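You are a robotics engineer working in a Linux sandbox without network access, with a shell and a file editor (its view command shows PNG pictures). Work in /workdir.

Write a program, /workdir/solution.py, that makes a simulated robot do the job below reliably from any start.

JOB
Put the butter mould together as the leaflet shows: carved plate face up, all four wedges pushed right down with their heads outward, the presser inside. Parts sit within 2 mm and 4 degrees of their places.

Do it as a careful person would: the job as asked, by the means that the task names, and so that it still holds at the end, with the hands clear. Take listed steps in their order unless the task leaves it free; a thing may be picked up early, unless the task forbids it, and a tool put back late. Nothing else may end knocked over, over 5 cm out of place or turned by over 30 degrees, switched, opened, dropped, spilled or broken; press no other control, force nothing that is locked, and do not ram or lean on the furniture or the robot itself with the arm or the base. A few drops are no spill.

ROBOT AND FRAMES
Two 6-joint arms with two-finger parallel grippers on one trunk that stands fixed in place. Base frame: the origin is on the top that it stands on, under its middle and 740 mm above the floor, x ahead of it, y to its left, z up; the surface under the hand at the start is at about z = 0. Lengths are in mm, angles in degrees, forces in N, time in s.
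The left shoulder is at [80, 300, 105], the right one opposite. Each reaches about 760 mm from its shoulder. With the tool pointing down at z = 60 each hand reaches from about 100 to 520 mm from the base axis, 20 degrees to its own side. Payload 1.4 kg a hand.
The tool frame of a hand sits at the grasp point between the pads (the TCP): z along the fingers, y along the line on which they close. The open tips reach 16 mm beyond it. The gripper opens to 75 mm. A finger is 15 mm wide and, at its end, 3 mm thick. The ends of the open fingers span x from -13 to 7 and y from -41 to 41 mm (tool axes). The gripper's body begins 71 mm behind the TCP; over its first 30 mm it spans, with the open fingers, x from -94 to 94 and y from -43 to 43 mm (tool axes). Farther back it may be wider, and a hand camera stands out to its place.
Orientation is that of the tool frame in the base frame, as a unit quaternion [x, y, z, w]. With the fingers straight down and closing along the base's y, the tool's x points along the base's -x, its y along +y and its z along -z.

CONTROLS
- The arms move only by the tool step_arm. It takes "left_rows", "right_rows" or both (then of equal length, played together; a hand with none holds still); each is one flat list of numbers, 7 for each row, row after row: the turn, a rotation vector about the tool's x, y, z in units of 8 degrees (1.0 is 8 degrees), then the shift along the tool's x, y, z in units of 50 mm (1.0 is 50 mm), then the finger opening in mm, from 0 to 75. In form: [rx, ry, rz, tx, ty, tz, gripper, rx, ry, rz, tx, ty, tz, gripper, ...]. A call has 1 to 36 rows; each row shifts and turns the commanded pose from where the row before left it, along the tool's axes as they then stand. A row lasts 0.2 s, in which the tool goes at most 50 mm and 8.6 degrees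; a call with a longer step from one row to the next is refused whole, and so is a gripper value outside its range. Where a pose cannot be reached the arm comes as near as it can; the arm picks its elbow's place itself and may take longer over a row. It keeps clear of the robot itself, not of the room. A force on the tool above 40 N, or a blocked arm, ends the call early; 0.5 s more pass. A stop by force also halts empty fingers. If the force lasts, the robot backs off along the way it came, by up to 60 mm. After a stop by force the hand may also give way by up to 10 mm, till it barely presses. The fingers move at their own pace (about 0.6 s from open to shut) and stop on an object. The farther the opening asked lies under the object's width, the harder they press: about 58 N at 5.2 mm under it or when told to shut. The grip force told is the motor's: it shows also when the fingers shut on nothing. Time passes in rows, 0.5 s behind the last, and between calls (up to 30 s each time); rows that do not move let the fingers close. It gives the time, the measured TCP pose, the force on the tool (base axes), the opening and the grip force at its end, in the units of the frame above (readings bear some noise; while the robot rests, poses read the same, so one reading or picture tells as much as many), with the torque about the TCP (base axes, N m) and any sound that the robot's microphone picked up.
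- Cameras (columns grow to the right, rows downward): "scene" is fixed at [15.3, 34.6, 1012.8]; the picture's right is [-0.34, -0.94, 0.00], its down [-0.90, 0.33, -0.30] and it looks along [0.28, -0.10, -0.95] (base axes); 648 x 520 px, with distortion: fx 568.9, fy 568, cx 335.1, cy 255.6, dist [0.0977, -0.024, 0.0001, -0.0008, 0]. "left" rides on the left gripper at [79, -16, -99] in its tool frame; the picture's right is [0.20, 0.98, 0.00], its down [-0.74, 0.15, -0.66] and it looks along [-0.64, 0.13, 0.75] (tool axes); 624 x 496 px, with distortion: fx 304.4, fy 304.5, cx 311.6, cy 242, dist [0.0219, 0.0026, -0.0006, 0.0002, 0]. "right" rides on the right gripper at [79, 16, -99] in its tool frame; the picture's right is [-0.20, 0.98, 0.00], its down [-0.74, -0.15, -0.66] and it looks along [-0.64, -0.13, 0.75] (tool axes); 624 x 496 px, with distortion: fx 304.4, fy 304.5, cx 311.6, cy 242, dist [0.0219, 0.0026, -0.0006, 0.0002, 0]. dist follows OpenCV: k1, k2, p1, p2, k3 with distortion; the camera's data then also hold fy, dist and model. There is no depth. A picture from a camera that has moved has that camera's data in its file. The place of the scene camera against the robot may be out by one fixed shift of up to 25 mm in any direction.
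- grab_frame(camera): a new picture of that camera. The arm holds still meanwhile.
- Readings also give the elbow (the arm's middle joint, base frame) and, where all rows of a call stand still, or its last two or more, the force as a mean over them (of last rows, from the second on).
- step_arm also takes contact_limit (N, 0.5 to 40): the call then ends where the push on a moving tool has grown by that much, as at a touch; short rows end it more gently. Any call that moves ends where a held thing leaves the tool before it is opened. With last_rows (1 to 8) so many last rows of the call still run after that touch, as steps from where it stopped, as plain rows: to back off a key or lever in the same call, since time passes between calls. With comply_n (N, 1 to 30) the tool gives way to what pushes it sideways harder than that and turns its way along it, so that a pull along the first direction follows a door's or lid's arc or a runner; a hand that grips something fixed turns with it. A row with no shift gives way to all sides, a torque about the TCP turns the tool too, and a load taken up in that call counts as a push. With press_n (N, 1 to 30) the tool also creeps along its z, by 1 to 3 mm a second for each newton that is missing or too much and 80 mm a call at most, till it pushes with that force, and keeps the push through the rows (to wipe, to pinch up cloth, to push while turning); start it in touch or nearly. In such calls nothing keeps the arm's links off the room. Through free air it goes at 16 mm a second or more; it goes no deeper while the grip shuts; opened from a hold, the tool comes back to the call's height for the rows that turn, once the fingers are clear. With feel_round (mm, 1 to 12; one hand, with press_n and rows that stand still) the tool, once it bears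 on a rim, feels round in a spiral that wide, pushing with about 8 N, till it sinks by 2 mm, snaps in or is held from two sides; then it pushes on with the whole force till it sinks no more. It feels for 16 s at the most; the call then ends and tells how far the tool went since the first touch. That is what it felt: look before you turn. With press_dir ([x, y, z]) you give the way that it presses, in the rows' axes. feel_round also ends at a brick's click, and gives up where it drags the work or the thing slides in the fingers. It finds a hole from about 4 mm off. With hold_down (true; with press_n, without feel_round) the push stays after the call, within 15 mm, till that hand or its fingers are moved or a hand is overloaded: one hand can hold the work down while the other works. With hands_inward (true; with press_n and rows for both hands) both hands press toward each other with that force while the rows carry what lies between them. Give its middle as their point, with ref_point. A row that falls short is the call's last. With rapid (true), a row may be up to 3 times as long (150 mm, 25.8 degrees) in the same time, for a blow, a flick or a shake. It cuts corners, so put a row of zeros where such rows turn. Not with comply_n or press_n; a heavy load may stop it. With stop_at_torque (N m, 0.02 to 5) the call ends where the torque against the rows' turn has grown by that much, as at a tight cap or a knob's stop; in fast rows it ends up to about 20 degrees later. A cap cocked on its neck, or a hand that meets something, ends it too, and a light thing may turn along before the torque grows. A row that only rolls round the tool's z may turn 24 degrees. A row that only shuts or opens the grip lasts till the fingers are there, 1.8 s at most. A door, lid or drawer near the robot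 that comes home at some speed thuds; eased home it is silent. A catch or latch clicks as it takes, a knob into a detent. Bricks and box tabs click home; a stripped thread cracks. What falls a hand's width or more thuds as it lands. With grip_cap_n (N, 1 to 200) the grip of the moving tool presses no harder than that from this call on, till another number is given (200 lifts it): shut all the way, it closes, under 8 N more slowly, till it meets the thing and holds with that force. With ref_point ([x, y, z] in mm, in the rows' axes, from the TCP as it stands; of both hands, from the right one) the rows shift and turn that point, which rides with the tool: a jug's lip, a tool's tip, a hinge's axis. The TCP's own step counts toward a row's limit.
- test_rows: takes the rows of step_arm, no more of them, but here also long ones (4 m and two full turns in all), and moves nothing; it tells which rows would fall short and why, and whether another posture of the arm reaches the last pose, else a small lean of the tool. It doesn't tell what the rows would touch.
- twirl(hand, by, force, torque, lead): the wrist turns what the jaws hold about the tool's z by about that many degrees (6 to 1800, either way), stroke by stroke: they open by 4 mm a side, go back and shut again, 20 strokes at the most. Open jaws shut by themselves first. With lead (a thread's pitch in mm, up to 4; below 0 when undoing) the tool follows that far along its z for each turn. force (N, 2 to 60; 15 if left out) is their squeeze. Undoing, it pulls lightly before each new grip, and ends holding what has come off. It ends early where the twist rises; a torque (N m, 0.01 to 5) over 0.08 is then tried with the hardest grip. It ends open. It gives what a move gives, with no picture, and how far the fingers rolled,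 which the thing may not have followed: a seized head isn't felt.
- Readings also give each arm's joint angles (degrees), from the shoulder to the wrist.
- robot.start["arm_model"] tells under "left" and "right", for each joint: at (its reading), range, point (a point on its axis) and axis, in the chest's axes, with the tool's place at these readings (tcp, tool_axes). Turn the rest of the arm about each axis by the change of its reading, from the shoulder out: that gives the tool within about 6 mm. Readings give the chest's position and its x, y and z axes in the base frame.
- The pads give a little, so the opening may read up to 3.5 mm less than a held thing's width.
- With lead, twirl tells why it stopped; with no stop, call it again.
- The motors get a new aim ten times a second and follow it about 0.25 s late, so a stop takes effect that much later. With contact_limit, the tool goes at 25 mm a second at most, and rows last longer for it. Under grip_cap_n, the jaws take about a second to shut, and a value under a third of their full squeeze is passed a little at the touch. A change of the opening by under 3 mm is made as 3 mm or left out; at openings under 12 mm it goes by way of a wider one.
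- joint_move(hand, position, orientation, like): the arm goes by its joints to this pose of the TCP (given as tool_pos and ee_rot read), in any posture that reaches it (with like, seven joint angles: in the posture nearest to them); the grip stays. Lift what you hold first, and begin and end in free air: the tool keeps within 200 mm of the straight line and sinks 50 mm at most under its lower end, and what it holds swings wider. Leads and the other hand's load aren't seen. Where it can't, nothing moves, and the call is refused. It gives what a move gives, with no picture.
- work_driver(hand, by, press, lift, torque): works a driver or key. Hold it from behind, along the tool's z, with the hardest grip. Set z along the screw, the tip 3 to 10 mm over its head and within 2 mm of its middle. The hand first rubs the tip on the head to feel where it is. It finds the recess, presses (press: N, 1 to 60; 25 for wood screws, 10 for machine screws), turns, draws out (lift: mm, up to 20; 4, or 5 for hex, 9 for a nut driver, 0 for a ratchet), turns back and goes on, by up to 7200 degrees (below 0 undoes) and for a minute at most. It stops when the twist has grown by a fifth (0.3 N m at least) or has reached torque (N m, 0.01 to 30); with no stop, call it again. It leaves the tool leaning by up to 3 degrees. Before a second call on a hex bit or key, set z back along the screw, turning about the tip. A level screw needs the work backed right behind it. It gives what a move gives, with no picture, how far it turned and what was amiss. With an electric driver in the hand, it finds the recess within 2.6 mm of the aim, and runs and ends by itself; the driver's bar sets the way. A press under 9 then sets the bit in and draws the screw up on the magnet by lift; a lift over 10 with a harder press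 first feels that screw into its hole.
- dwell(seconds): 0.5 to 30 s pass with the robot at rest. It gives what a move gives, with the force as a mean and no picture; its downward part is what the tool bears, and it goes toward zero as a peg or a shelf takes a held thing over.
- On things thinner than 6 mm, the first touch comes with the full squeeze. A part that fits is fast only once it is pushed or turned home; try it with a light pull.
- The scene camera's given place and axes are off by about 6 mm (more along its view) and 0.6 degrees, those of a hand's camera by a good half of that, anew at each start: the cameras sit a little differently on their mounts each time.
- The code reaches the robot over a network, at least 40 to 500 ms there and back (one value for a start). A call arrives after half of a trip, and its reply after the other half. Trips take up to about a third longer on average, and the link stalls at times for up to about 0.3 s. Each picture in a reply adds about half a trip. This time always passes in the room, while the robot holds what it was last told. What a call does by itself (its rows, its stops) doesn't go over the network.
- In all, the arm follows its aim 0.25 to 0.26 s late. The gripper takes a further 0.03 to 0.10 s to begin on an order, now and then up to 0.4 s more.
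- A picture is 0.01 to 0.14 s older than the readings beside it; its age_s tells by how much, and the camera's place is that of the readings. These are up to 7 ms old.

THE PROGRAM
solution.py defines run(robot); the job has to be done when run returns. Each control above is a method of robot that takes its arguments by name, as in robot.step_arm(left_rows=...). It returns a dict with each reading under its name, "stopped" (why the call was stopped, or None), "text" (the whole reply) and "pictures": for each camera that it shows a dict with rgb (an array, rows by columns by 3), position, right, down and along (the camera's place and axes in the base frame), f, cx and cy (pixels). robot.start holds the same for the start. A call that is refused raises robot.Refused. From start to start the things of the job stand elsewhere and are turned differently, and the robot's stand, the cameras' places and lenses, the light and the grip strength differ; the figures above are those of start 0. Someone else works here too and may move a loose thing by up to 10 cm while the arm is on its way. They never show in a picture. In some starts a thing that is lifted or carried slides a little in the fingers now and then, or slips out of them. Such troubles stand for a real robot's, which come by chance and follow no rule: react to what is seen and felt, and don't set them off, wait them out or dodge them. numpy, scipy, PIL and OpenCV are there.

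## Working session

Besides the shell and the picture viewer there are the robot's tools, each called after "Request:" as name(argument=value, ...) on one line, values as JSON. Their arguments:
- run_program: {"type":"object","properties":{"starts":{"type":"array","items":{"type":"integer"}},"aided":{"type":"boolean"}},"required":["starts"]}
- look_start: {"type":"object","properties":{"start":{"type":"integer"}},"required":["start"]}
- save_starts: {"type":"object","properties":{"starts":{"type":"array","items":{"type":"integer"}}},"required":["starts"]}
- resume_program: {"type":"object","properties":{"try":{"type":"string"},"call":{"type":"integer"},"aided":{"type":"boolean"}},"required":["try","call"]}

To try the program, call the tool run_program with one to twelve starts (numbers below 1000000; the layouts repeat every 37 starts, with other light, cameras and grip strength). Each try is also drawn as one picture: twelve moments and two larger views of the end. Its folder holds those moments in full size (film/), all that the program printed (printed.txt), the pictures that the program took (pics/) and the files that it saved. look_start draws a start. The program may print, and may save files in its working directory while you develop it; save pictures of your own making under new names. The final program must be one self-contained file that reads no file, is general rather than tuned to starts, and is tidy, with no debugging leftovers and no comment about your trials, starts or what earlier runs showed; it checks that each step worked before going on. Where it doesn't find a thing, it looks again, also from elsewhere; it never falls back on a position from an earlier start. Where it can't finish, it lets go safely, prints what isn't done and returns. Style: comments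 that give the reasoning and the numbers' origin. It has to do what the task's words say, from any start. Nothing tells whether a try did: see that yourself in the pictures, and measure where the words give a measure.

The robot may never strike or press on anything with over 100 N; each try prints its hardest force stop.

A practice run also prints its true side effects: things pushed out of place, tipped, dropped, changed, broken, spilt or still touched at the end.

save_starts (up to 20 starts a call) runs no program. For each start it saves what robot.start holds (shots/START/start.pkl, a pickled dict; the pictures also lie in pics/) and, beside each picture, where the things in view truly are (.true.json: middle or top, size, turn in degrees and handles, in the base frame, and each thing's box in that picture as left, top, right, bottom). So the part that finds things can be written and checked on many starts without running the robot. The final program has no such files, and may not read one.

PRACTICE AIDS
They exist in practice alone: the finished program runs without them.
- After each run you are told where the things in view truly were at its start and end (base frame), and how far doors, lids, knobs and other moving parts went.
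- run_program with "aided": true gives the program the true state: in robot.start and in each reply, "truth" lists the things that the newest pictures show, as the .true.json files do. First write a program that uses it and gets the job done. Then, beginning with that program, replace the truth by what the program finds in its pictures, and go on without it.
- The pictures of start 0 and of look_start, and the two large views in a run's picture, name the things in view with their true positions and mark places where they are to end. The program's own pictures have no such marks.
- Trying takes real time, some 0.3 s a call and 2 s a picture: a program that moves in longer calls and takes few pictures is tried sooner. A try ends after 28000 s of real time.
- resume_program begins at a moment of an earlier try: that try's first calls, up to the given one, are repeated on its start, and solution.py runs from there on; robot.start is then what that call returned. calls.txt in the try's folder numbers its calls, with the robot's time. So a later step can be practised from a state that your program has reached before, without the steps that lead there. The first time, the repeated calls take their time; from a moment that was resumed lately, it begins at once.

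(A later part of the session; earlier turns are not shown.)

View /workdir/v/m0.jpg

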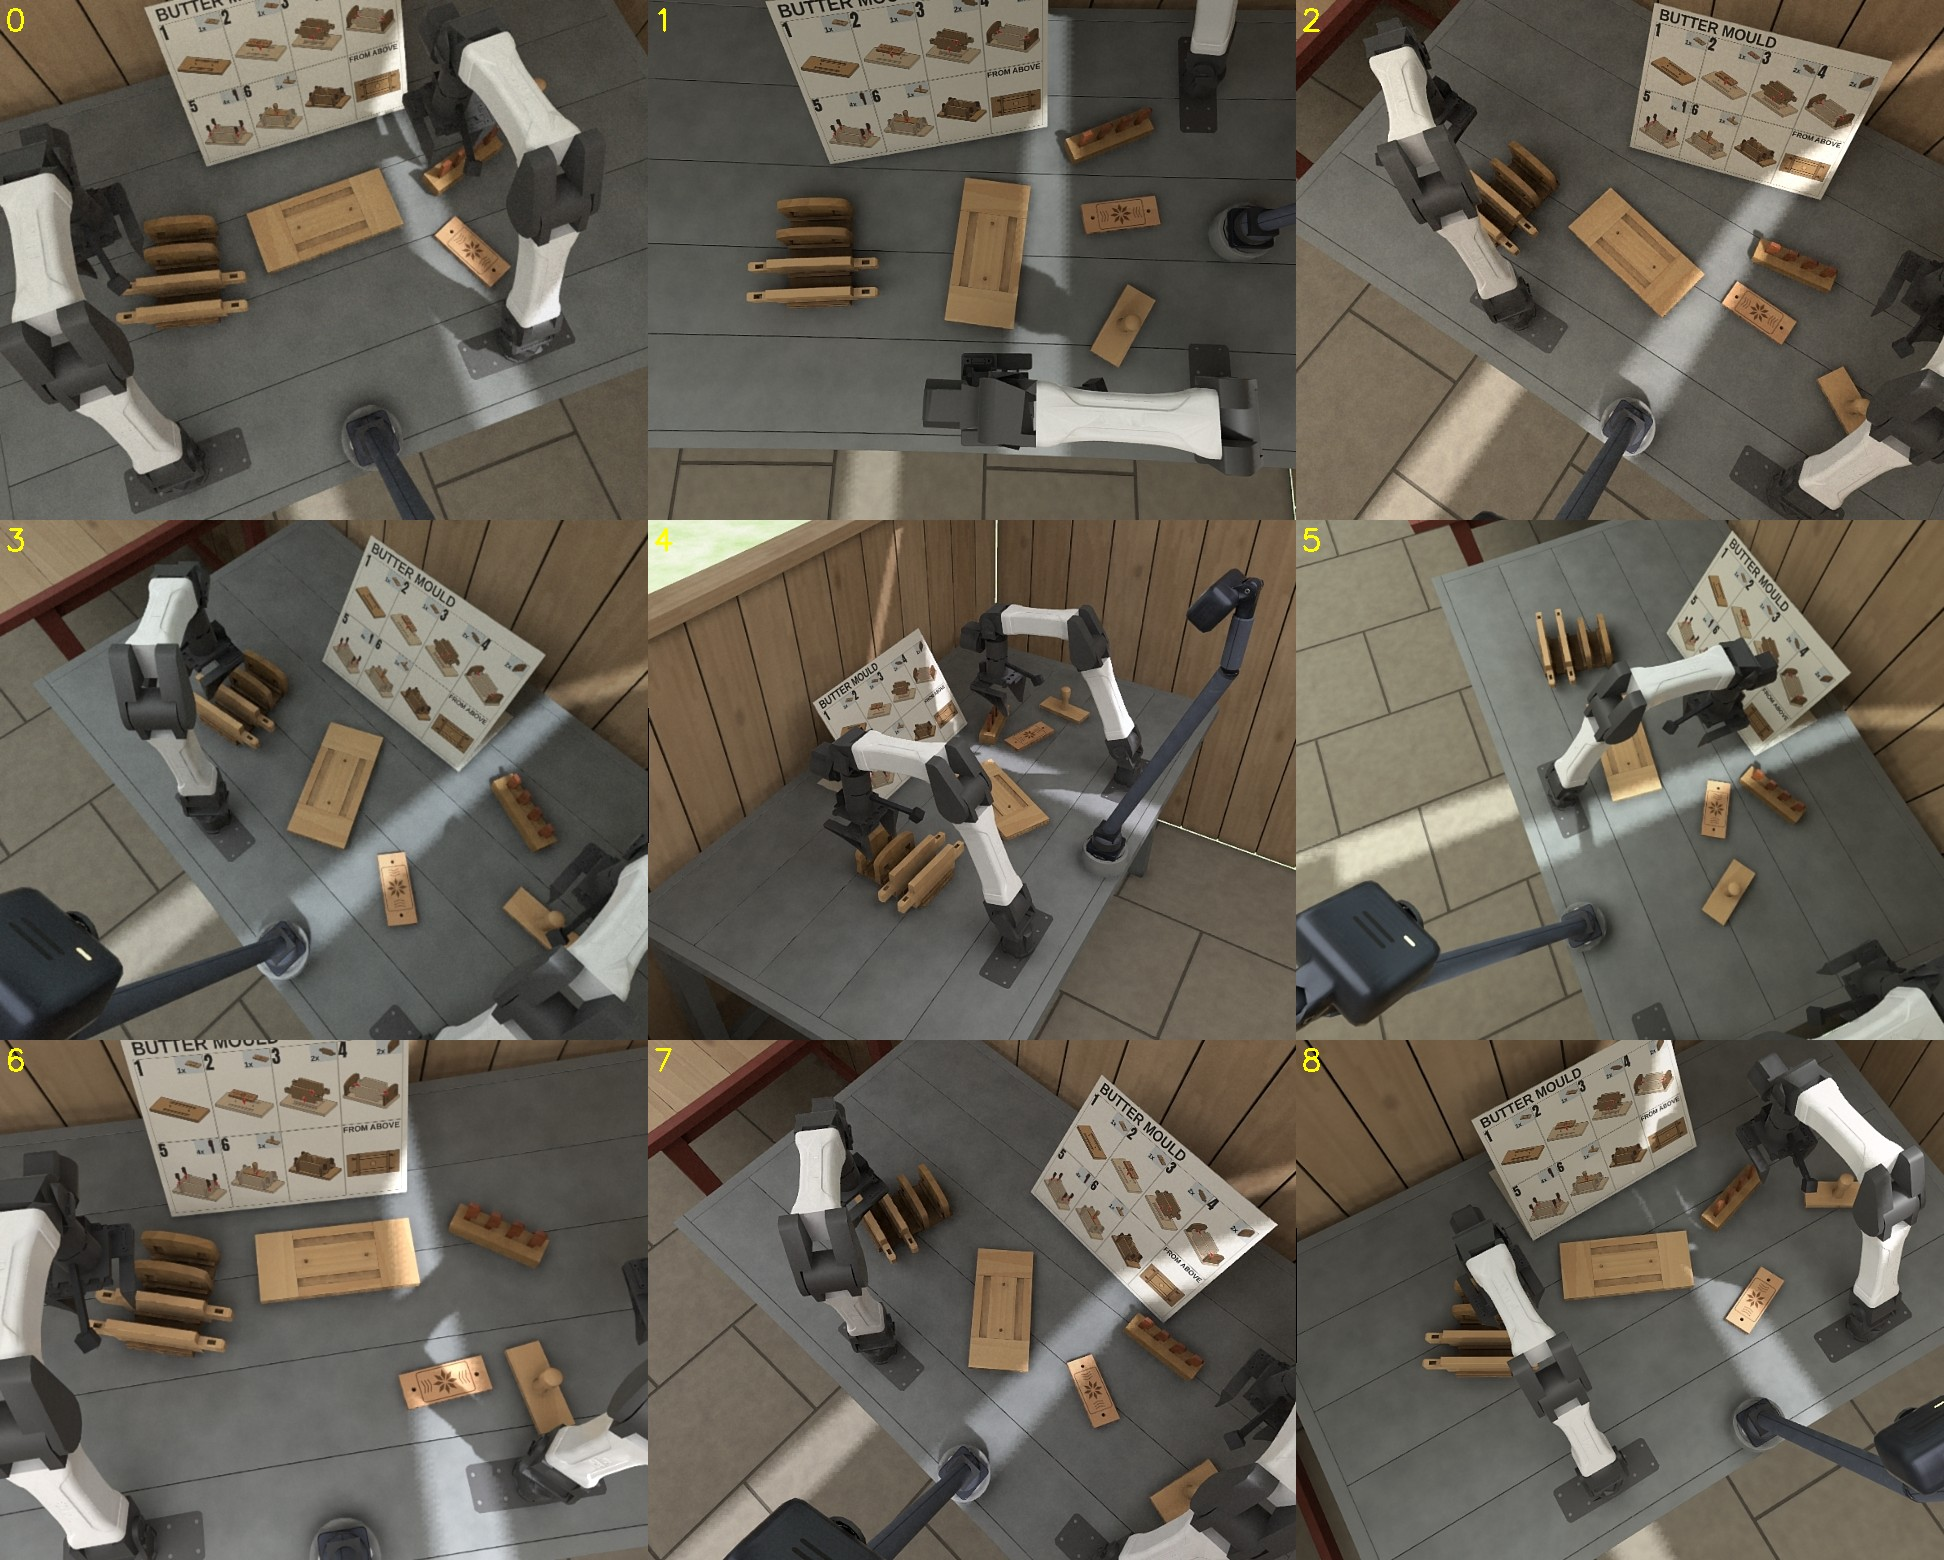

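```bash
cd /workdir; mkdir -p dev; cat > dev/explib.py <<'E'
import numpy as np, pickle, json, time
from scipy.spatial.transform import Rotation as Rot
def rz(a): return Rot.from_euler('z',a,degrees=True).as_matrix()
def ry(a): return Rot.from_euler('y',a,degrees=True).as_matrix()
def rx(a): return Rot.from_euler('x',a,degrees=True).as_matrix()
DOWN=np.diag([-1.,1,-1])
class A:
    def __init__(s,robot,side):
        s.r=robot; s.side=side; s.last=robot.start
        s.p,s.R=s.meas(); s.g=75
    def meas(s):
        return np.array(s.last[s.side+'_tool_pos']),Rot.from_quat(s.last[s.side+'_ee_rot']).as_matrix()
    def rows(s,p,R,g,step=40,ang=8):
        dv=Rot.from_matrix(s.R.T@R).as_rotvec(degrees=True)
        n=max(1,int(np.ceil(max(np.linalg.norm(p-s.p)/step,np.linalg.norm(dv)/ang))))
        rows=[];Rk=s.R
        for k in range(n):
            rows.append(list(dv/n/8)+list(Rk.T@(p-s.p)/n/50)+[g])
            Rk=Rk@Rot.from_rotvec(dv/n,degrees=True).as_matrix()
        return rows
    def go(s,p,R=None,g=None,step=40,ang=8,**kw):
        p=np.array(p,float); R=s.R if R is None else R; g=s.g if g is None else g
        rows=s.rows(p,R,g,step,ang)
        for i in range(0,len(rows),36):
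            s.last=s.r.step_arm(**{s.side+'_rows':[float(x) for r in rows[i:i+36] for x in r]},**kw)
        s.p,s.R,s.g=p,R,g
        pm,Rm=s.meas()
        print(s.side,'cmd',p.round(1),'err',(pm-p).round(1),Rot.from_matrix(Rm@R.T).as_rotvec(degrees=True).round(2),'F',s.last[s.side+'_wrist_force'],'q',s.last[s.side+'_joint angles'],'t',s.last['t'],s.last['stopped'],list(s.last.get('pictures',{})))
        return s.last
    def cam_go(s,cpos,target,roll=0,**kw):
        "put the camera at cpos looking at target"
        sg=1 if s.side=='left' else -1
        C=np.array([[.2*sg,.98,0],[-.74,.15*sg,-.66],[-.64,.13*sg,.75]]).T
        u,_,v=np.linalg.svd(C);C=u@v
        al=np.array(target,float)-cpos; al/=np.linalg.norm(al)
        # tool y level
        best=None
        for r in range(0,360,2):
            ri=np.cross(al,[0.01,0.02,1]); ri/=np.linalg.norm(ri); dn=np.cross(al,ri)
            W=np.array([ri,dn,al]).T@rz(r); R=W@C.T
            rad=np.array([cpos[0]-60,cpos[1]-300*sg,0]); rad/=np.linalg.norm(rad)
            c=-R[:,1]@(rz(90+roll)@rad)
            if best is None or c<best[0]: best=(c,R)
        R=best[1]
        return s.go(np.array(cpos)-R@np.array([79,-16*sg,-99]),R,**kw)
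LOG=[]
def snap(robot,cam,tag=''):
    r=robot.grab_frame(camera=cam)
    LOG.append(dict(tag=tag,cam=cam,reply=r))
    return r
def dump(robot):
    pickle.dump(dict(start=robot.start,log=LOG),open('log.pkl','wb'))
E
cat dev/explib.py > solution.py; cat >> solution.py <<'E'
def run(robot):
    L=A(robot,'left');R=A(robot,'right')
    print(robot.start.keys())
    r=L.go([350,300,250],DOWN); print(r['text']); print(r.keys())
    R.go([350,-300,250],DOWN)
    r=snap(robot,'scene'); print(r['text']); print(r.keys())
    R.cam_go(np.array([400,-100,330.]),[660,-96,130]); snap(robot,'right','leaflet')
    R.cam_go(np.array([480,-200,330.]),[690,-200,170]); snap(robot,'right','leaflet')
    R.cam_go(np.array([460,-200,230.]),[640,-200,80]); snap(robot,'right','leaflet')
    R.cam_go(np.array([460,-50,230.]),[640,0,80]); snap(robot,'right','leaflet')
    R.cam_go(np.array([480,-50,330.]),[690,0,170]); snap(robot,'right','leaflet')
    R.go([350,-100,120],rz(30)@DOWN); snap(robot,'right','board')
    R.go([400,-60,60],rz(0)@DOWN); snap(robot,'right','board')
    R.go([400,-60,60],rz(70)@DOWN); snap(robot,'right','board')
    R.go([350,-300,200],DOWN)
    dump(robot)
E
```

```text
(no output)
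```

Request:
run_program(starts=[0], aided=true)

```text
start 0: the program ran to its end; ended at 20 s after 20 calls; force stops 1, the hardest at 40 N; side effects: none; picture: runs/004_start0/film.png
truly, at the start (base frame, mm): mould board middle [394.0, -61.0, 12.0], turned -89.0 degrees; carved plate middle [241.0, -296.0, 6.0], turned -157.0 degrees; mould side middle [305.0, 231.0, 43.0], turned -104.0 degrees; arched mould end middle [406.0, 205.0, 46.0], turned -14.0 degrees; wedge middle [396.0, -298.0, 43.0], turned -73.0 degrees; wedge middle [407.0, -335.0, 43.0], turned -73.0 degrees; mould side middle [356.0, 218.0, 43.0], turned -104.0 degrees; arched mould end middle [457.0, 192.0, 46.0], turned -14.0 degrees; wedge middle [418.0, -371.0, 43.0], turned -73.0 degrees; wedge middle [429.0, -408.0, 43.0], turned -73.0 degrees; butter presser middle [484.0, -521.0, 42.0], turned -156.0 degrees; wedge block middle [411.0, -350.0, 15.0], turned -73.0 degrees; drying rack middle [381.0, 212.0, 10.0], turned -14.0 degrees; butter mould leaflet middle [670.0, -96.0, 133.0], turned -92.0 degrees
truly, at the end (base frame, mm): mould board middle [383.0, 1.0, 12.0], turned -93.0 degrees; carved plate middle [241.0, -296.0, 6.0], turned -157.0 degrees; mould side middle [305.0, 231.0, 43.0], turned -104.0 degrees; arched mould end middle [406.0, 205.0, 46.0], turned -14.0 degrees; wedge middle [406.0, -149.0, 57.0], turned -40.0 degrees; wedge middle [435.0, -173.0, 54.0], turned -40.0 degrees; mould side middle [356.0, 218.0, 43.0], turned -104.0 degrees; arched mould end middle [457.0, 193.0, 46.0], turned -14.0 degrees; wedge middle [464.0, -197.0, 50.0], turned -40.0 degrees; wedge middle [493.0, -221.0, 47.0], turned -40.0 degrees; butter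 presser middle [484.0, -521.0, 42.0], turned -156.0 degrees; drying rack middle [381.0, 212.0, 10.0], turned -14.0 degrees; wedge block middle [447.0, -178.0, 25.0], turned -40.0 degrees
 73.7, 82.0, 89.7, 0.2]
right_elbow: [195.0, -299.1, 343.0]
left joints allow a turn about the tool's z of: [120.0, -120.0]
chest position: [-0.2, 0.1, 105.1]
chest axes: [[1.0, 0.0, 0.0], [0.0, 1.0, 0.0], [0.0, 0.0, 1.0]]
dict_keys(['stopped', 'text', 't', 'left_tool_pos', 'left_ee_rot', 'left_wrist_force', 'left_torque', 'left_finger_gap', 'left_grasp_force', 'left_joint angles', 'left_elbow', 'left hand out of reach, approached as far as the arm can', 'right_tool_pos', 'right_ee_rot', 'right_wrist_force', 'right_torque', 'right_finger_gap', 'right_grasp_force', 'right_joint angles', 'right_elbow', "left joints allow a turn about the tool's z of", 'chest position', 'chest axes', 'truth', 'pictures'])
right cmd [ 350. -300.  250.] err [ 33.2   3.6 -98.3] [0.11 1.38 0.34] F [-0.7, 1.1, -0.9] q [0.5, 23.3, 0.0, 70.5, 87.6, 89.9, 0.3] t 2.1 None []
taken
dict_keys(['stopped', 'text', 'taken', 'truth', 'pictures'])
right cmd [498.5 -99.1 248.8] err [ -88.3 -160.   -96.2] [  6.77   9.46 -15.37] F [-2.6, -0.3, -1.2] q [6.8, 28.4, 0.0, 62.4, 88.0, 91.2, 3.3] t 3.4 None []
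right cmd [ 578.9 -199.9  249.2] err [-134.9 -147.9 -112.6] [  4.37   9.02 -13.47] F [-1.0, 0.0, -0.8] q [-8.0, 36.0, 0.0, 54.0, 87.5, 86.5, -5.2] t 5.1 None []
right cmd [ 555.2 -199.9  145. ] err [-141.7 -138.   -98.2] [  3.87   7.44 -13.15] F [3.1, -1.1, 6.9] q [-7.0, 28.3, 0.0, 86.8, 63.3, 86.9, -4.7] t 6.6 None []
right cmd [553.2 -24.1 146.7] err [-106.4 -150.8  -97.8] [  1.94   8.12 -12.78] F [-2.0, -2.7, 0.2] q [17.0, 39.1, 0.0, 69.0, 68.9, 88.3, 2.2] t 8.5 None []
right cmd [577.2 -26.9 250.5] err [-107.5 -148.5 -133. ] [  4.19   9.15 -11.84] F [-3.4, -0.4, -1.2] q [15.3, 45.9, 0.0, 41.4, 87.9, 86.6, 2.1] t 10.0 None []
right cmd [ 350. -100.  120.] err [-128.   -84.1  -98.2] [  4.65   8.87 -12.29] F [1.3, -0.2, 2.2] q [26.5, 3.4, 0.0, 127.3, 54.3, 81.3, 8.4] t 12.3 None []
right cmd [400. -60.  60.] err [-169.5 -120.6  -39.9] [ 1.03 14.14 -1.26] F [-0.1, -1.0, 1.4] q [24.4, 11.5, 0.0, 120.9, 60.0, 83.1, 24.8] t 14.2 stopped in row 4 (right hand): the force on the tool passed its limit at 40 N (the readings are from after the stop); the commanded pose is now the measured one []
right cmd [400. -60.  60.] err [-187.4 -139.2  -34.6] [-3.95 17.89 -4.61] F [-1.2, -1.0, 4.0] q [34.1, 10.1, 0.0, 121.8, 65.0, 82.7, -32.3] t 16.9 None []
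right cmd [ 350. -300.  200.] err [-138.8  -93.3  -61. ] [ 2.41 12.63  5.4 ] F [1.4, -0.4, 1.1] q [-22.2, -1.5, 0.0, 106.4, 87.6, 93.1, -27.3] t 19.6 None []
```

```bash
cd /workdir; ls -R runs/004_start0 | head -60; head -c 3000 runs/004_start0/printed.txt; cut -c1-300 runs/004_start0/calls.txt
```

```text
runs/004_start0:
calls.txt
film
film.png
log.pkl
pics
printed.txt
solution.py

runs/004_start0/film:
00_0s.png
01_0s.png
02_2s.png
03_2s.png
04_8s.png
05_8s.png
06_14s.png
07_14s.png
08_20s.png
09_20s.png
10_20s.png
11_20s.png

runs/004_start0/pics:
000_left.json
000_left.png
000_right.json
000_right.png
000_scene.json
000_scene.png
003_scene.json
003_scene.png
005_right.json
005_right.png
007_right.json
007_right.png
009_right.json
009_right.png
012_right.json
012_right.png
014_right.json
014_right.png
016_right.json
016_right.png
019_right.json
019_right.png
021_right.json
021_right.png
dict_keys(['stopped', 'text', 't', 'left_tool_pos', 'left_ee_rot', 'left_wrist_force', 'left_torque', 'left_finger_gap', 'left_grasp_force', 'left_joint angles', 'left_elbow', 'right_tool_pos', 'right_ee_rot', 'right_wrist_force', 'right_torque', 'right_finger_gap', 'right_grasp_force', 'right_joint angles', 'right_elbow', 'chest position', 'chest axes', 'truth', 'pictures', 'arm_model'])
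left cmd [350. 300. 250.] err [ 35.6  -4.1 -95.9] [-0.34  0.34 -0.11] F [0.0, 0.1, 0.1] q [0.5, 22.9, 0.0, 70.3, 87.1, 89.7, 0.4] t 1.0 None []
t: 1.0
left_tool_pos: [385.6, 295.9, 154.1]
left_ee_rot: [0.001, 1.0, -0.003, -0.003]
left_wrist_force: [0.0, 0.1, 0.1]
left_torque: [0.0, -0.02, 0.01]
left_finger_gap: 74.9
left_grasp_force: 0.1
left_joint angles: [0.5, 22.9, 0.0, 70.3, 87.1, 89.7, 0.4]
left_elbow: [182.9, 299.0, 347.9]
left hand out of reach, approached as far as the arm can: row 2 (row 2: joint 4 at its end (1 is at the shoulder); short by 30.0 mm and 0.0 degrees)
right_tool_pos: [396.3, -296.4, 122.0]
right_ee_rot: [-0.002, 1.0, 0.003, -0.013]
right_wrist_force: [0.6, 0.6, -0.1]
right_torque: [0.0, 0.0, 0.0]
right_finger_gap: 74.9
right_grasp_force: 0.1
right_joint angles: [0.4, 25.9, 0.0, 73.7, 82.0, 89.7, 0.2]
right_elbow: [195.0, -299.1, 343.0]
left joints allow a turn about the tool's z of: [120.0, -120.0]
chest position: [-0.2, 0.1, 105.1]
chest axes: [[1.0, 0.0, 0.0], [0.0, 1.0, 0.0], [0.0, 0.0, 1.0]]
dict_keys(['stopped', 'text', 't', 'left_tool_pos', 'left_ee_rot', 'left_wrist_force', 'left_torque', 'left_finger_gap', 'left_grasp_force', 'left_joint angles', 'left_elbow', 'left hand out of reach, approached as far as the arm can', 'right_tool_pos', 'right_ee_rot', 'right_wrist_force', 'right_torque', 'right_finger_gap', 'right_grasp_force', 'right_joint angles', 'right_elbow', "left joints allow a turn about the tool's z of", 'chest position', 'chest axes', 'truth', 'pictures'])
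right cmd [ 350. -300.  250.] err [ 33.2   3.6 -98.3] [0.11 1.38 0.34] F [-0.7, 1.1, -0.9] q [0.5, 23.3, 0.0, 70.5, 87.6, 89.9, 0.3] t 2.1 None []
taken
dict_keys(['stopped', 'text', 'taken', 'truth', 'pictures'])
right cmd [498.5 -99.1 248.8] err [ -88.3 -160.   -96.2] [  6.77   9.46 -15.37] F [-2.6, -0.3, -1.2] q [6.8, 28.4, 0.0, 62.4, 88.0, 91.2, 3.3] t 3.4 None []
right cmd [ 578.9 -199.9  249.2] err [-134.9 -147.9 -112.6] [  4.37   9.02 -13.47] F [-1.0, 0.0, -0.8] q [-8.0, 36.0, 0.0, 54.0, 87.5, 86.5, -5.2] t 5.1 None []
right cmd [ 555.2 -199.9  145. ] err [-141.7 -138.   -98.2] [  3.87   7.44 -13.15] F [3.1, -1.1, 6.9] q [-7.0, 28.3, 0.0, 86.8, 63.3, 86.9, -4.7] t 6.6 None []
right cmd [553.2 -24.1 146.7] err [-106.4 -150.8  -97.8] [  1.94   8.12 -12.78] F [-2.0, -2.7, 0.2] q [17.0, 39.1, 0.0, 69.0, 68.9, 88.3, 2.2] t 8.5 None []
right cmd [577.2 -26.9 250.5] err [-107.5 -148.5 -133. ] [  4.19   9.15 -11.84] F [-3.4, -0.4, -1.2] q [15.3, 45.9, 0.0, 41.4, 87.9, 86.6, 2.1] t 10.0 None []
right cmd [ 350. -100.  120.] err [-128.   -84.1  -98.2] [  4.65   8.87 -12.1 1.0 s step_arm
2 2.1 s step_arm
3 2.2 s grab_frame
4 3.4 s step_arm
5 3.5 s grab_frame
6 5.1 s step_arm
7 5.2 s grab_frame
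8 6.6 s step_arm
9 6.7 s grab_frame
10 8.5 s step_arm
11 8.7 s grab_frame
12 10.0 s step_arm
13 10.2 s grab_frame
14 12.3 s step_arm
15 12.5 s grab_frame
16 14.2 s step_arm
17 14.3 s grab_frame
18 16.9 s step_arm
19 17.0 s grab_frame
20 19.6 s step_arm
```

View /workdir/runs/004_start0/film.png

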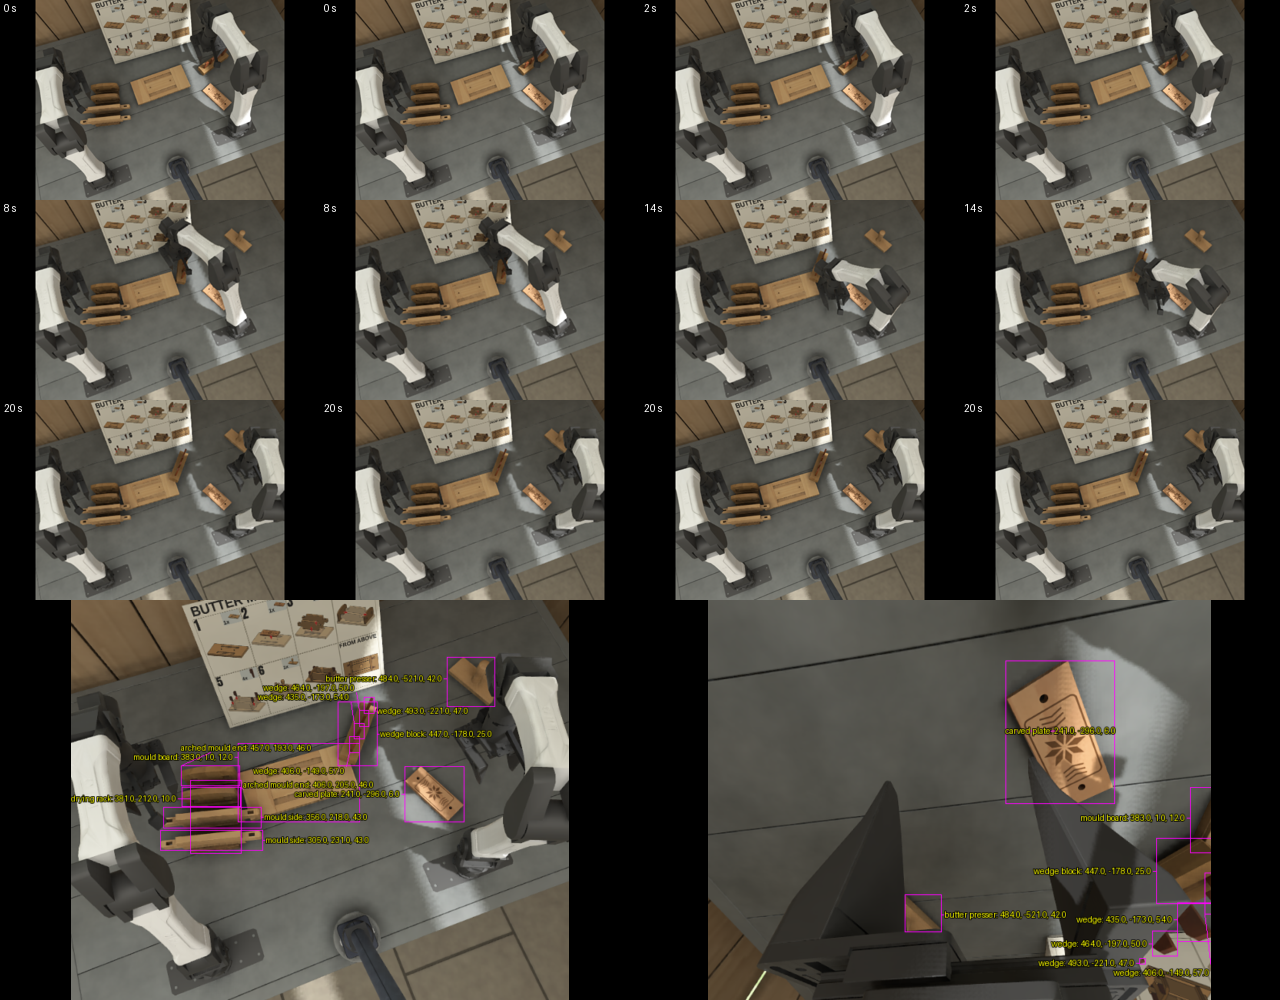

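```bash
cd /workdir; cat > /tmp/k.py <<'E'
import pickle,numpy as np
from scipy.spatial.transform import Rotation as Rot
np.set_printoptions(suppress=True,precision=2,linewidth=150)
for s in [0,1,2,14]:
  d=pickle.load(open(f'shots/{s}/start.pkl','rb'))
  for side in ['left','right']:
    m=d['arm_model'][side]
    P=np.array(m['point']);Ax=np.array(m['axis']);at=np.array(m['at'])
    # bring to q=(0,0,0,90,90,90,0)
    q=np.array([0,0,0,90,90,90,0.])
    R=np.eye(3);t=np.zeros(3);out=[]
    for i in range(7):
        out.append(np.r_[R@P[i]+t,R@Ax[i]])
        if i==2: continue
        Ri=Rot.from_rotvec(Ax[i]/np.linalg.norm(Ax[i])*(q[i]-at[i]),degrees=True).as_matrix()
        t=t+R@(P[i]-Ri@P[i]);R=R@Ri
    print(s,side,m['range'] if s==0 else '');print(np.array(out)[[3,4,5,6]].ravel());print(R@m['tcp']+t,(R@np.array(m['tool_axes']).T).ravel())
  print({c:(p['f'],p['cx'],p['cy'],p['dist'],p['rgb'].shape) for c,p in d['pictures'].items() if c!='scene'})
E
python3 /tmp/k.py; python3 - <<'E'
import pickle,numpy as np
from scipy.spatial.transform import Rotation as Rot
np.set_printoptions(suppress=True,precision=2,linewidth=150)
for s in range(0,40,3):
  d=pickle.load(open(f'/workdir/shots/{s}/start.pkl','rb'))
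  for side in ['left','right']:
    p=d['pictures'][side];R=Rot.from_quat(d[side+'_ee_rot']).as_matrix()
    print(s,side,R.T@(p['position']-d[side+'_tool_pos']),R.T@p['right'],R.T@p['along'],p['f'],p['cx'],p['cy'],end=' | ')
  print()
E
```

```text
0 left [[-148.0, 173.0], [-88.0, 118.0], [0.0, 0.0], [2.0, 175.0], [-88.0, 88.0], [2.0, 178.0], [-118.0, 118.0]]
[ 79.92 300.02 264.01   0.     1.     0.   324.97 299.96 324.02   0.     1.     0.   364.47 300.05 250.     1.    -0.    -0.   325.   300.02 214.71
   0.     0.     1.  ]
[281.   300.01  83.76] [-1.  0. -0.  0.  1. -0.  0. -0. -1.]
0 right [[-148.0, 173.0], [-88.0, 118.0], [0.0, 0.0], [2.0, 175.0], [-88.0, 88.0], [2.0, 178.0], [-118.0, 118.0]]
[  80.03 -299.95  264.01   -0.      1.      0.    324.96 -300.    324.07   -0.      1.      0.    364.46 -299.96  250.1    -1.     -0.     -0.
  325.   -299.95  214.73    0.      0.     -1.  ]
[ 281.   -300.     83.79] [-1. -0.  0. -0.  1.  0. -0.  0. -1.]
{'right': (304.4, 311.6, 242.0, array([ 0.02,  0.  , -0.  ,  0.  ,  0.  ]), (496, 624, 3)), 'left': (304.4, 311.6, 242.0, array([ 0.02,  0.  , -0.  ,  0.  ,  0.  ]), (496, 624, 3))}
1 left 
[ 80.02 299.93 264.07   0.     1.    -0.   324.99 299.96 324.05   0.     1.     0.   364.46 300.05 250.02   1.    -0.    -0.   324.95 300.02 214.73
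   0.    -0.     1.  ]
[280.92 300.01  83.73] [-1. -0. -0. -0.  1.  0.  0.  0. -1.]
1 right 
[  80.02 -300.    264.03    0.      1.     -0.    324.98 -299.96  324.09    0.      1.     -0.    364.47 -300.02  250.04   -1.     -0.     -0.
  324.94 -299.97  214.78    0.      0.     -1.  ]
[ 280.92 -299.99   83.75] [-1. -0.  0. -0.  1.  0. -0.  0. -1.]
{'right': (304.4, 311.6, 242.0, array([ 0.02,  0.  , -0.  ,  0.  ,  0.  ]), (496, 624, 3)), 'left': (304.4, 311.6, 242.0, array([ 0.02,  0.  , -0.  ,  0.  ,  0.  ]), (496, 624, 3))}
2 left 
[ 79.96 300.   264.01  -0.     1.    -0.   325.   299.92 324.03  -0.     1.    -0.   364.5  299.97 250.01   1.    -0.     0.   324.96 300.02 214.73
   0.     0.     1.  ]
[280.96 299.99  83.76] [-1. -0. -0.  0.  1. -0.  0. -0. -1.]
2 right 
[  79.97 -299.93  264.05    0.      1.      0.    325.   -299.95  324.02    0.      1.      0.    364.45 -300.06  250.04   -1.      0.     -0.
  324.98 -300.01  214.72    0.     -0.     -1.  ]
[ 281.01 -300.     83.8 ] [-1.  0.  0.  0.  1. -0. -0. -0. -1.]
{'right': (304.4, 311.6, 242.0, array([ 0.02,  0.  , -0.  ,  0.  ,  0.  ]), (496, 624, 3)), 'left': (304.4, 311.6, 242.0, array([ 0.02,  0.  , -0.  ,  0.  ,  0.  ]), (496, 624, 3))}
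14 left 
[ 79.94 299.94 264.06   0.     1.    -0.   324.92 300.   324.07   0.     1.    -0.   364.47 299.97 250.01   1.    -0.     0.   324.97 300.03 214.77
   0.     0.     1.  ]
[280.92 300.01  83.68] [-1.  0. -0.  0.  1. -0.  0. -0. -1.]
14 right 
[  80.03 -299.97  264.02    0.      1.     -0.    325.02 -299.97  324.07    0.      1.      0.    364.52 -299.97  250.09   -1.      0.     -0.
  325.01 -300.    214.77    0.     -0.     -1.  ]
[ 280.95 -300.03   83.71] [-1.  0.  0.  0.  1. -0.  0. -0. -1.]
{'right': (304.4, 311.6, 242.0, array([ 0.02,  0.  , -0.  ,  0.  ,  0.  ]), (496, 624, 3)), 'left': (304.4, 311.6, 242.0, array([ 0.02,  0.  , -0.  ,  0.  ,  0.  ]), (496, 624, 3))}
0 left [ 78.75 -16.05 -98.17] [ 0.2   0.98 -0.  ] [-0.64  0.13  0.75] 304.4 311.6 242.0 | 0 right [ 78.25  16.11 -99.6 ] [-0.2   0.98  0.  ] [-0.64 -0.13  0.76] 304.4 311.6 242.0 | 
3 left [ 78.69 -16.41 -98.42] [0.2  0.98 0.  ] [-0.64  0.13  0.75] 304.4 311.6 242.0 | 3 right [ 79.05  15.55 -99.46] [-0.2   0.98  0.  ] [-0.64 -0.13  0.75] 304.4 311.6 242.0 | 
6 left [ 78.98 -16.1  -98.13] [ 0.2   0.98 -0.  ] [-0.64  0.13  0.75] 304.4 311.6 242.0 | 6 right [ 78.9   15.7  -99.82] [-0.2   0.98  0.  ] [-0.64 -0.13  0.76] 304.4 311.6 242.0 | 
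9 left [ 79.29 -15.91 -98.32] [0.2  0.98 0.  ] [-0.64  0.13  0.76] 304.4 311.6 242.0 | 9 right [ 78.44  16.65 -99.33] [-0.2   0.98  0.  ] [-0.64 -0.13  0.76] 304.4 311.6 242.0 | 
12 left [ 78.48 -16.39 -98.21] [ 0.2   0.98 -0.  ] [-0.64  0.13  0.75] 304.4 311.6 242.0 | 12 right [ 78.92  15.7  -99.62] [-0.2   0.98  0.  ] [-0.64 -0.13  0.75] 304.4 311.6 242.0 | 
15 left [ 78.98 -15.99 -97.94] [0.2  0.98 0.  ] [-0.64  0.13  0.76] 304.4 311.6 242.0 | 15 right [ 78.21  16.5  -99.59] [-0.2   0.98  0.  ] [-0.64 -0.14  0.75] 304.4 311.6 242.0 | 
18 left [ 79.28 -16.49 -98.3 ] [0.2  0.98 0.  ] [-0.64  0.13  0.75] 304.4 311.6 242.0 | 18 right [ 78.78  16.99 -99.55] [-0.2   0.98 -0.  ] [-0.64 -0.13  0.75] 304.4 311.6 242.0 | 
21 left [ 78.76 -16.55 -98.55] [0.2  0.98 0.  ] [-0.64  0.13  0.75] 304.4 311.6 242.0 | 21 right [ 79.72  16.5  -99.66] [-0.2   0.98  0.  ] [-0.64 -0.13  0.75] 304.4 311.6 242.0 | 
24 left [ 79.25 -16.65 -98.36] [ 0.2   0.98 -0.  ] [-0.64  0.13  0.75] 304.4 311.6 242.0 | 24 right [ 76.77  16.54 -96.82] [-0.2   0.98 -0.  ] [-0.64 -0.13  0.75] 304.4 311.6 242.0 | 
27 left [ 79.06 -16.45 -98.66] [0.2  0.98 0.  ] [-0.64  0.13  0.76] 304.4 311.6 242.0 | 27 right [ 78.94  16.94 -99.74] [-0.2   0.98 -0.  ] [-0.64 -0.13  0.75] 304.4 311.6 242.0 | 
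30 left [ 79.29 -15.99 -98.32] [0.2  0.98 0.  ] [-0.64  0.13  0.76] 304.4 311.6 242.0 | 30 right [ 78.72  17.1  -99.67] [-0.2   0.98  0.  ] [-0.64 -0.13  0.76] 304.4 311.6 242.0 | 
33 left [ 78.79 -16.2  -98.68] [ 0.2   0.98 -0.  ] [-0.64  0.13  0.76] 304.4 311.6 242.0 | 33 right [ 78.54  16.55 -99.48] [-0.2   0.98  0.  ] [-0.64 -0.13  0.75] 304.4 311.6 242.0 | 
36 left [ 78.98 -16.59 -97.99] [0.2  0.98 0.  ] [-0.64  0.13  0.75] 304.4 311.6 242.0 | 36 right [ 79.71  16.6  -99.43] [-0.2   0.98  0.  ] [-0.64 -0.13  0.75] 304.4 311.6 242.0 | 
39 left [ 79.2  -16.64 -98.42] [ 0.2   0.98 -0.  ] [-0.64  0.13  0.75] 304.4 311.6 242.0 | 39 right [ 79.37  16.66 -99.53] [-0.2   0.98  0.  ] [-0.64 -0.13  0.75] 304.4 311.6 242.0 | 
```

```bash
cd /workdir; cat > dev/explib.py <<'E'
import numpy as np, pickle, json, time
from scipy.spatial.transform import Rotation as Rot
np.set_printoptions(suppress=True,precision=2,linewidth=150)
def rz(a):
    c,s=np.cos(np.radians(a)),np.sin(np.radians(a)); return np.array([[c,-s,0],[s,c,0],[0,0,1.]])
def ry(a):
    c,s=np.cos(np.radians(a)),np.sin(np.radians(a)); return np.array([[c,0,s],[0,1.,0],[-s,0,c]])
def rx(a):
    c,s=np.cos(np.radians(a)),np.sin(np.radians(a)); return np.array([[1.,0,0],[0,c,-s],[0,s,c]])
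DOWN=np.diag([-1.,1,-1])
LO=np.array([-148,-88,2,-88,-88,-118.]);HI=np.array([148,118,175,88,88,118.])
def fk(sg,q):
    R0=rz(q[0]);R1=R0@ry(q[1]);R2=R1@ry(q[2]-90);R3=R2@ry(q[3]-90);R=R3@rx(q[4])@rz(q[5])
    p=np.array([60,300*sg,105.])+R0@[20,0,0]+R1@[0,0,264]+R2@[245,0,60]+R3@[0,0,-74]+R@[-44,0,-166.25]
    return p,R@DOWN
def ik(sg,p,R):
    w=p+R@[-44,0,-166.25]-[60,300*sg,105.]
    q0=np.degrees(np.arctan2(w[1],w[0]))
    M=rz(-q0)@R@DOWN
    pitch=np.degrees(np.arctan2(M[0,2],M[2,2]));q4=np.degrees(np.arcsin(-M[1,2]));q5=np.degrees(np.arctan2(M[1,0],M[1,1]))
    a=rz(-q0)@w+ry(pitch)@[0,0,74]-[20,0,0]
    l1,l2=264,np.hypot(245,60);d=np.hypot(a[0],a[2])
    if d>l1+l2-3: return None
    q1=np.degrees(np.arctan2(a[0],a[2])-np.arccos((l1*l1+d*d-l2*l2)/(2*l1*d)))
    q2=np.degrees(np.arccos((d*d-l1*l1-l2*l2)/(2*l1*l2))+np.arctan2(60,245))
    q=np.array([q0,q1,q2,pitch+180-q1-q2,q4,q5])
    return q if np.all(q>LO+1) and np.all(q<HI-1) else None
class A:
    def __init__(s,robot,side):
        s.r=robot; s.side=side; s.last=robot.start; s.sg=1 if side=='left' else -1
        s.p,s.R=s.meas(); s.g=75
    def meas(s):
        return np.array(s.last[s.side+'_tool_pos']),Rot.from_quat(s.last[s.side+'_ee_rot']).as_matrix()
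    def play(s,poses,g,**kw):
        rows=[];p,R=s.p,s.R
        for p2,R2 in poses:
            rows.append(list(Rot.from_matrix(R.T@R2).as_rotvec(degrees=True)/8)+list(R.T@(p2-p)/50)+[g]);p,R=p2,R2
        for i in range(0,len(rows),36):
            s.last=s.r.step_arm(**{s.side+'_rows':[float(x) for r in rows[i:i+36] for x in r]},**kw)
        s.p,s.R,s.g=p,R,g
        pm,Rm=s.meas()
        print(s.side,'cmd',p.round(1),'err',(pm-p).round(1),Rot.from_matrix(Rm@R.T).as_rotvec(degrees=True).round(2),'F',s.last[s.side+'_wrist_force'],'gap',s.last[s.side+'_finger_gap'],'t',s.last['t'],s.last['stopped'],[k+str(v) for k,v in s.last.items() if 'reach' in k])
        if s.last['stopped']: s.p,s.R=pm,Rm
        return s.last
    def go(s,p,R=None,g=None,step=40,ang=7,**kw):
        p=np.array(p,float); R=s.R if R is None else R; g=s.g if g is None else g
        dv=Rot.from_matrix(s.R.T@R).as_rotvec(degrees=True)
        n=max(1,int(np.ceil(max(np.linalg.norm(p-s.p)/step,np.linalg.norm(dv)/ang))))
        poses=[(s.p+(p-s.p)*k/n,s.R@Rot.from_rotvec(dv*k/n,degrees=True).as_matrix()) for k in range(1,n+1)]
        assert all(ik(s.sg,*x) is not None for x in poses),'unreachable'
        return s.play(poses,g,**kw)
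    def jgo(s,p,R,g=None,**kw):
        g=s.g if g is None else g
        q0=ik(s.sg,s.p,s.R);q1=ik(s.sg,np.array(p,float),R); assert q1 is not None
        for n in range(1,100):
            poses=[fk(s.sg,q0+(q1-q0)*k/n) for k in range(n+1)]
            if all(np.linalg.norm(a[0]-b[0])<40 and Rot.from_matrix(a[1].T@b[1]).magnitude()<np.radians(7.5) for a,b in zip(poses,poses[1:])): break
        return s.play(poses[1:],g,**kw)
    def C(s):
        sg=s.sg
        C=np.array([[.2*sg,.98,0],[-.74,.15*sg,-.66],[-.64,.13*sg,.75]]).T
        u,_,v=np.linalg.svd(C);return u@v
    def cam_pose(s,cpos,target,zmin=110):
        cpos=np.array(cpos,float)
        al=np.array(target,float)-cpos; al/=np.linalg.norm(al)
        best=None
        for r in range(0,360,3):
            ri=np.cross(al,[0.01,0.02,1]); ri/=np.linalg.norm(ri); dn=np.cross(al,ri)
            R=np.array([ri,dn,al]).T@rz(r)@s.C().T
            p=cpos-R@np.array([79,-16*s.sg,-99]); q=ik(s.sg,p,R)
            if q is None or p[2]<zmin: continue
            c=abs(q[4])+abs(q[5])
            if best is None or c<best[0]: best=(c,p,R)
        return best and best[1:]
    def look(s,cpos,target,tag='',zmin=110):
        b=s.cam_pose(cpos,target,zmin)
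        if b is None: print('cannot look',cpos,target); return
        s.jgo(*b); s.snap(tag)
    def snap(s,tag='',cam=None):
        r=s.r.grab_frame(camera=cam or s.side)
        LOG.append(dict(tag=tag,cam=cam or s.side,pic=r['pictures'][cam or s.side],truth=r.get('truth'),read={k:v for k,v in s.last.items() if k not in('pictures','truth','text')},cmd=(s.p,s.R)))
        return r
LOG=[]
def dump(robot):
    pickle.dump(dict(start=robot.start,log=LOG),open('log.pkl','wb'))
E
cat > /tmp/t.py <<'E'
exec(open('dev/explib.py').read())
for s in [0,1,2]:
  d=pickle.load(open(f'shots/{s}/start.pkl','rb'))
  for side,sg in(('left',1),('right',-1)):
    p=np.array(d[side+'_tool_pos']);R=Rot.from_quat(d[side+'_ee_rot']).as_matrix()
    q=ik(sg,p,R);print(q,d[side+'_joint angles'],fk(sg,q)[0]-p)
for tilt in (0,10,20,30,45,60,75,90):
  print('tilt',tilt,end=': ')
  for r in range(100,800,50):
    zs=[z for z in range(0,500,5) if ik(1,np.array([60+r,300,z]),ry(-tilt)@DOWN) is not None]
    print(f'{r}:{min(zs)}-{max(zs)}' if zs else '',end=' ')
  print()
E
python3 /tmp/t.py
```

```text
[-0.43 25.33 73.89 81.47 -0.35  0.32] [0.4, 25.4, 0.0, 73.9, 81.4, 89.7, 0.4] [0. 0. 0.]
[ 0.39 25.82 73.77 81.9   0.35 -0.15] [0.4, 25.9, 0.0, 73.7, 82.0, 89.7, 0.2] [ 0. -0. -0.]
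[-0.42 25.65 71.43 84.06 -0.35  0.3 ] [0.4, 25.6, 0.0, 71.5, 84.0, 89.7, 0.4] [ 0. -0.  0.]
[-16.73  23.54  73.33  82.32   0.48  16.96] [-16.7, 23.6, 0.0, 73.2, 82.4, 89.6, -16.9] [ 0.  0. -0.]
[ 54.19  23.24  80.53  75.91   0.52 -53.85] [-54.2, 23.2, 0.0, 80.5, 75.9, 90.5, -53.9] [-0.  0.  0.]
[ 0.48 24.69 73.55 81.64  0.34 -0.36] [0.5, 24.6, 0.0, 73.6, 81.6, 89.6, 0.4] [-0.  0.  0.]
tilt 0: 100:0-145 150:0-165 200:0-170 250:0-170 300:0-160 350:0-140 400:0-105 450:0-45       
tilt 10: 100:0-160 150:0-190 200:0-205 250:0-210 300:0-210 350:0-195 400:0-170 450:0-125 500:0-35      
tilt 20: 100:0-185 150:0-220 200:0-245 250:0-255 300:0-255 350:0-245 400:0-225 450:0-190 500:0-125 550:0-15     
tilt 30: 100:0-215 150:0-260 200:0-285 250:0-300 300:0-300 350:0-295 400:0-280 450:0-250 500:0-195 550:0-125     
tilt 45: 100:65-280 150:0-325 200:0-355 250:0-370 300:0-375 350:0-370 400:0-355 450:0-325 500:0-285 550:0-235 600:0-165 650:0-50   
tilt 60:  150:105-405 200:40-430 250:25-445 300:0-445 350:0-435 400:0-420 450:0-395 500:0-365 550:0-325 600:0-275 650:0-200 700:0-85  
tilt 75:  150:200-490 200:135-495 250:90-495 300:70-495 350:0-495 400:0-485 450:0-465 500:0-440 550:0-405 600:0-365 650:0-305 700:0-225 750:0-60 
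tilt 90:   200:225-495 250:150-495 300:145-495 350:85-495 400:75-495 450:60-495 500:25-495 550:0-480 600:0-445 650:0-390 700:0-325 750:0-210 <string>:24: RuntimeWarning: invalid value encountered in arccos
<string>:25: RuntimeWarning: invalid value encountered in arccos
```

```bash
cd /workdir; cat dev/explib.py > solution.py; cat >> solution.py <<'E'
def run(robot):
    L=A(robot,'left');R=A(robot,'right')
    L.jgo([380,300,260],ry(-30)@DOWN);L.snap('home')
    R.jgo([380,-300,260],ry(-30)@DOWN);R.snap('home')
    R.snap('scene','scene')
    R.look([380,-100,330.],[660,-96,130],'leaflet')
    R.look([450,-200,330.],[690,-200,180],'leaflet')
    R.look([440,-200,230.],[630,-200,80],'leaflet')
    R.look([440,-20,230.],[630,0,80],'leaflet')
    R.look([450,-20,330.],[690,0,180],'leaflet')
    R.look([300,-160,300.],[394,-61,20],'board')
    R.look([300,-60,190.],[394,-61,20],'board',70)
    R.look([394,-190,170.],[394,-90,20],'board',60)
    R.look([380,-130,170.],[394,-110,20],'board',60)
    R.look([300,-110,150.],[394,-110,20],'board',50)
    R.jgo([380,-300,260],ry(-30)@DOWN)
    R.look([200,-260,170.],[241,-296,10],'plate',50)
    R.look([240,-200,160.],[241,-296,10],'plate',50)
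    R.look([280,-330,200.],[411,-350,40],'wedges',110)
    R.look([300,-370,170.],[411,-350,40],'wedges',110)
    R.look([400,-250,210.],[411,-350,40],'wedges',110)
    R.look([400,-450,210.],[484,-521,40],'presser',110)
    R.look([330,-521,190.],[484,-521,40],'presser',110)
    R.jgo([380,-300,260],ry(-30)@DOWN)
    L.look([230,240,260.],[381,212,40],'rack',120)
    L.look([180,260,190.],[320,222,40],'rack',120)
    L.look([330,380,200.],[350,260,40],'rack',120)
    L.look([430,340,200.],[420,220,40],'rack',120)
    L.look([380,260,260.],[380,212,40],'rack',120)
    L.look([330,100,220.],[350,200,40],'rack',120)
    L.jgo([380,300,260],ry(-30)@DOWN)
    dump(robot)
E
cat > dev/dry.py <<'E'
import sys,pickle
src=open('solution.py').read();g={};exec(src,g)
import numpy as np
class Rb:
    start=pickle.load(open(f'shots/{sys.argv[1]}/start.pkl','rb'))
    def step_arm(s,**k): return s.start
    def grab_frame(s,**k): return s.start
g['dump']=lambda r:0
g['run'](Rb())
E
python3 dev/dry.py 0 | cut -c1-70
```

```text
left cmd [380. 300. 260.] err [  17.5   -3.8 -136.1] [-0.31 30.69 -0.2
right cmd [ 380. -300.  260.] err [  16.3    3.4 -138. ] [ 0.28 31.49 
right cmd [482.1 -95.3 253.5] err [ -85.8 -201.3 -131.5] [-32.47  16.9
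right cmd [ 557.2 -196.   260.9] err [-160.9 -100.6 -138.9] [-46.44  2
right cmd [ 538.  -197.5  148.2] err [-141.7  -99.1  -26.2] [-23.31  1
right cmd [537.9  -6.2 149.2] err [-141.6 -290.4  -27.2] [-36.69  12.9
right cmd [556.9  -6.9 261.4] err [-160.6 -289.7 -139.4] [-51.56  18.7
right cmd [ 335.5 -116.3  185.4] err [  60.8 -180.3  -63.4] [-41.18 -2
right cmd [358.  -60.   76.3] err [  38.3 -236.6   45.7] [ -4.8  -10.1
right cmd [ 392.7 -122.7   61.5] err [   3.6 -173.9   60.5] [ -4.03 -1
cannot look [380, -130, 170.0] [394, -110, 20]
cannot look [300, -110, 150.0] [394, -110, 20]
right cmd [ 380. -300.  260.] err [  16.3    3.4 -138. ] [ 0.28 31.49 
right cmd [ 230.4 -291.4   50.1] err [165.9  -5.2  71.9] [ 46.77 -34.8
right cmd [ 236.6 -267.5   51.7] err [159.7 -29.1  70.3] [ 20.92 -34.3
cannot look [280, -330, 200.0] [411, -350, 40]
cannot look [300, -370, 170.0] [411, -350, 40]
cannot look [400, -250, 210.0] [411, -350, 40]
cannot look [400, -450, 210.0] [484, -521, 40]
cannot look [330, -521, 190.0] [484, -521, 40]
right cmd [ 380. -300.  260.] err [  16.3    3.4 -138. ] [ 0.28 31.49 
left cmd [298.2 226.6 152.9] err [ 99.3  69.6 -29. ] [ 4.83 -5.42 15.4
cannot look [180, 260, 190.0] [320, 222, 40]
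cannot look [330, 380, 200.0] [350, 260, 40]
cannot look [430, 340, 200.0] [420, 220, 40]
left cmd [379.4 228.6 136.3] err [ 18.1  67.6 -12.4] [ 41.35 -37.2  -6
cannot look [330, 100, 220.0] [350, 200, 40]
left cmd [380. 300. 260.] err [  17.5   -3.8 -136.1] [-0.31 30.69 -0.2<string>:24: RuntimeWarning: invalid value encountered in arccos
<string>:25: RuntimeWarning: invalid value encountered in arccos
```

```bash
cd /workdir; cat dev/explib.py > solution.py; cat >> solution.py <<'E'
def run(robot):
    L=A(robot,'left');R=A(robot,'right')
    L.jgo([380,300,260],ry(-30)@DOWN);L.snap('home')
    R.jgo([380,-300,260],ry(-30)@DOWN);R.snap('home')
    R.snap('scene','scene')
    R.look([380,-100,330.],[660,-96,130],'leaflet')
    R.look([450,-200,330.],[690,-200,180],'leaflet')
    R.look([440,-200,230.],[630,-200,80],'leaflet')
    R.look([440,-20,230.],[630,0,80],'leaflet')
    R.look([450,-20,330.],[690,0,180],'leaflet')
    R.look([300,-160,300.],[394,-61,20],'board')
    def at(H,p,yaw,tag,pitch=0):
        try: H.jgo(p,rz(yaw)@ry(-pitch)@DOWN); H.snap(tag)
        except AssertionError: print('no',p,yaw)
    at(R,[380,-80,90],0,'board')
    at(R,[394,-100,55],0,'board')
    at(R,[394,-110,55],90,'board')
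    at(R,[394,-80,55],90,'board',-15)
    at(R,[360,-150,110],30,'board')
    at(R,[250,-296,110],-60,'plate')
    at(R,[241,-296,45],-67,'plate',-20)
    at(R,[241,-296,45],23,'plate')
    at(R,[250,-296,130],17,'plate')
    at(R,[400,-320,110],17,'wedges')
    at(R,[400,-330,105],-73,'wedges')
    at(R,[400,-330,105],107,'wedges')
    at(R,[400,-330,105],-30,'wedges')
    at(R,[440,-490,115],-66,'presser',10)
    at(R,[440,-510,115],24,'presser',10)
    R.jgo([380,-300,260],ry(-30)@DOWN)
    at(L,[300,230,150],-14,'rack')
    at(L,[290,235,105],-14,'rack')
    at(L,[320,300,105],-14,'rack')
    at(L,[330,300,105],-104,'rack',-15)
    at(L,[420,240,110],-104,'rack')
    at(L,[420,230,110],-50,'rack')
    at(L,[420,200,110],-14,'rack')
    at(L,[420,170,110],76,'rack')
    at(L,[330,170,110],76,'rack')
    L.jgo([380,300,260],ry(-30)@DOWN)
    dump(robot)
E
python3 dev/dry.py 0 2>&1| grep -v cmd
```

```text
(no output)
```

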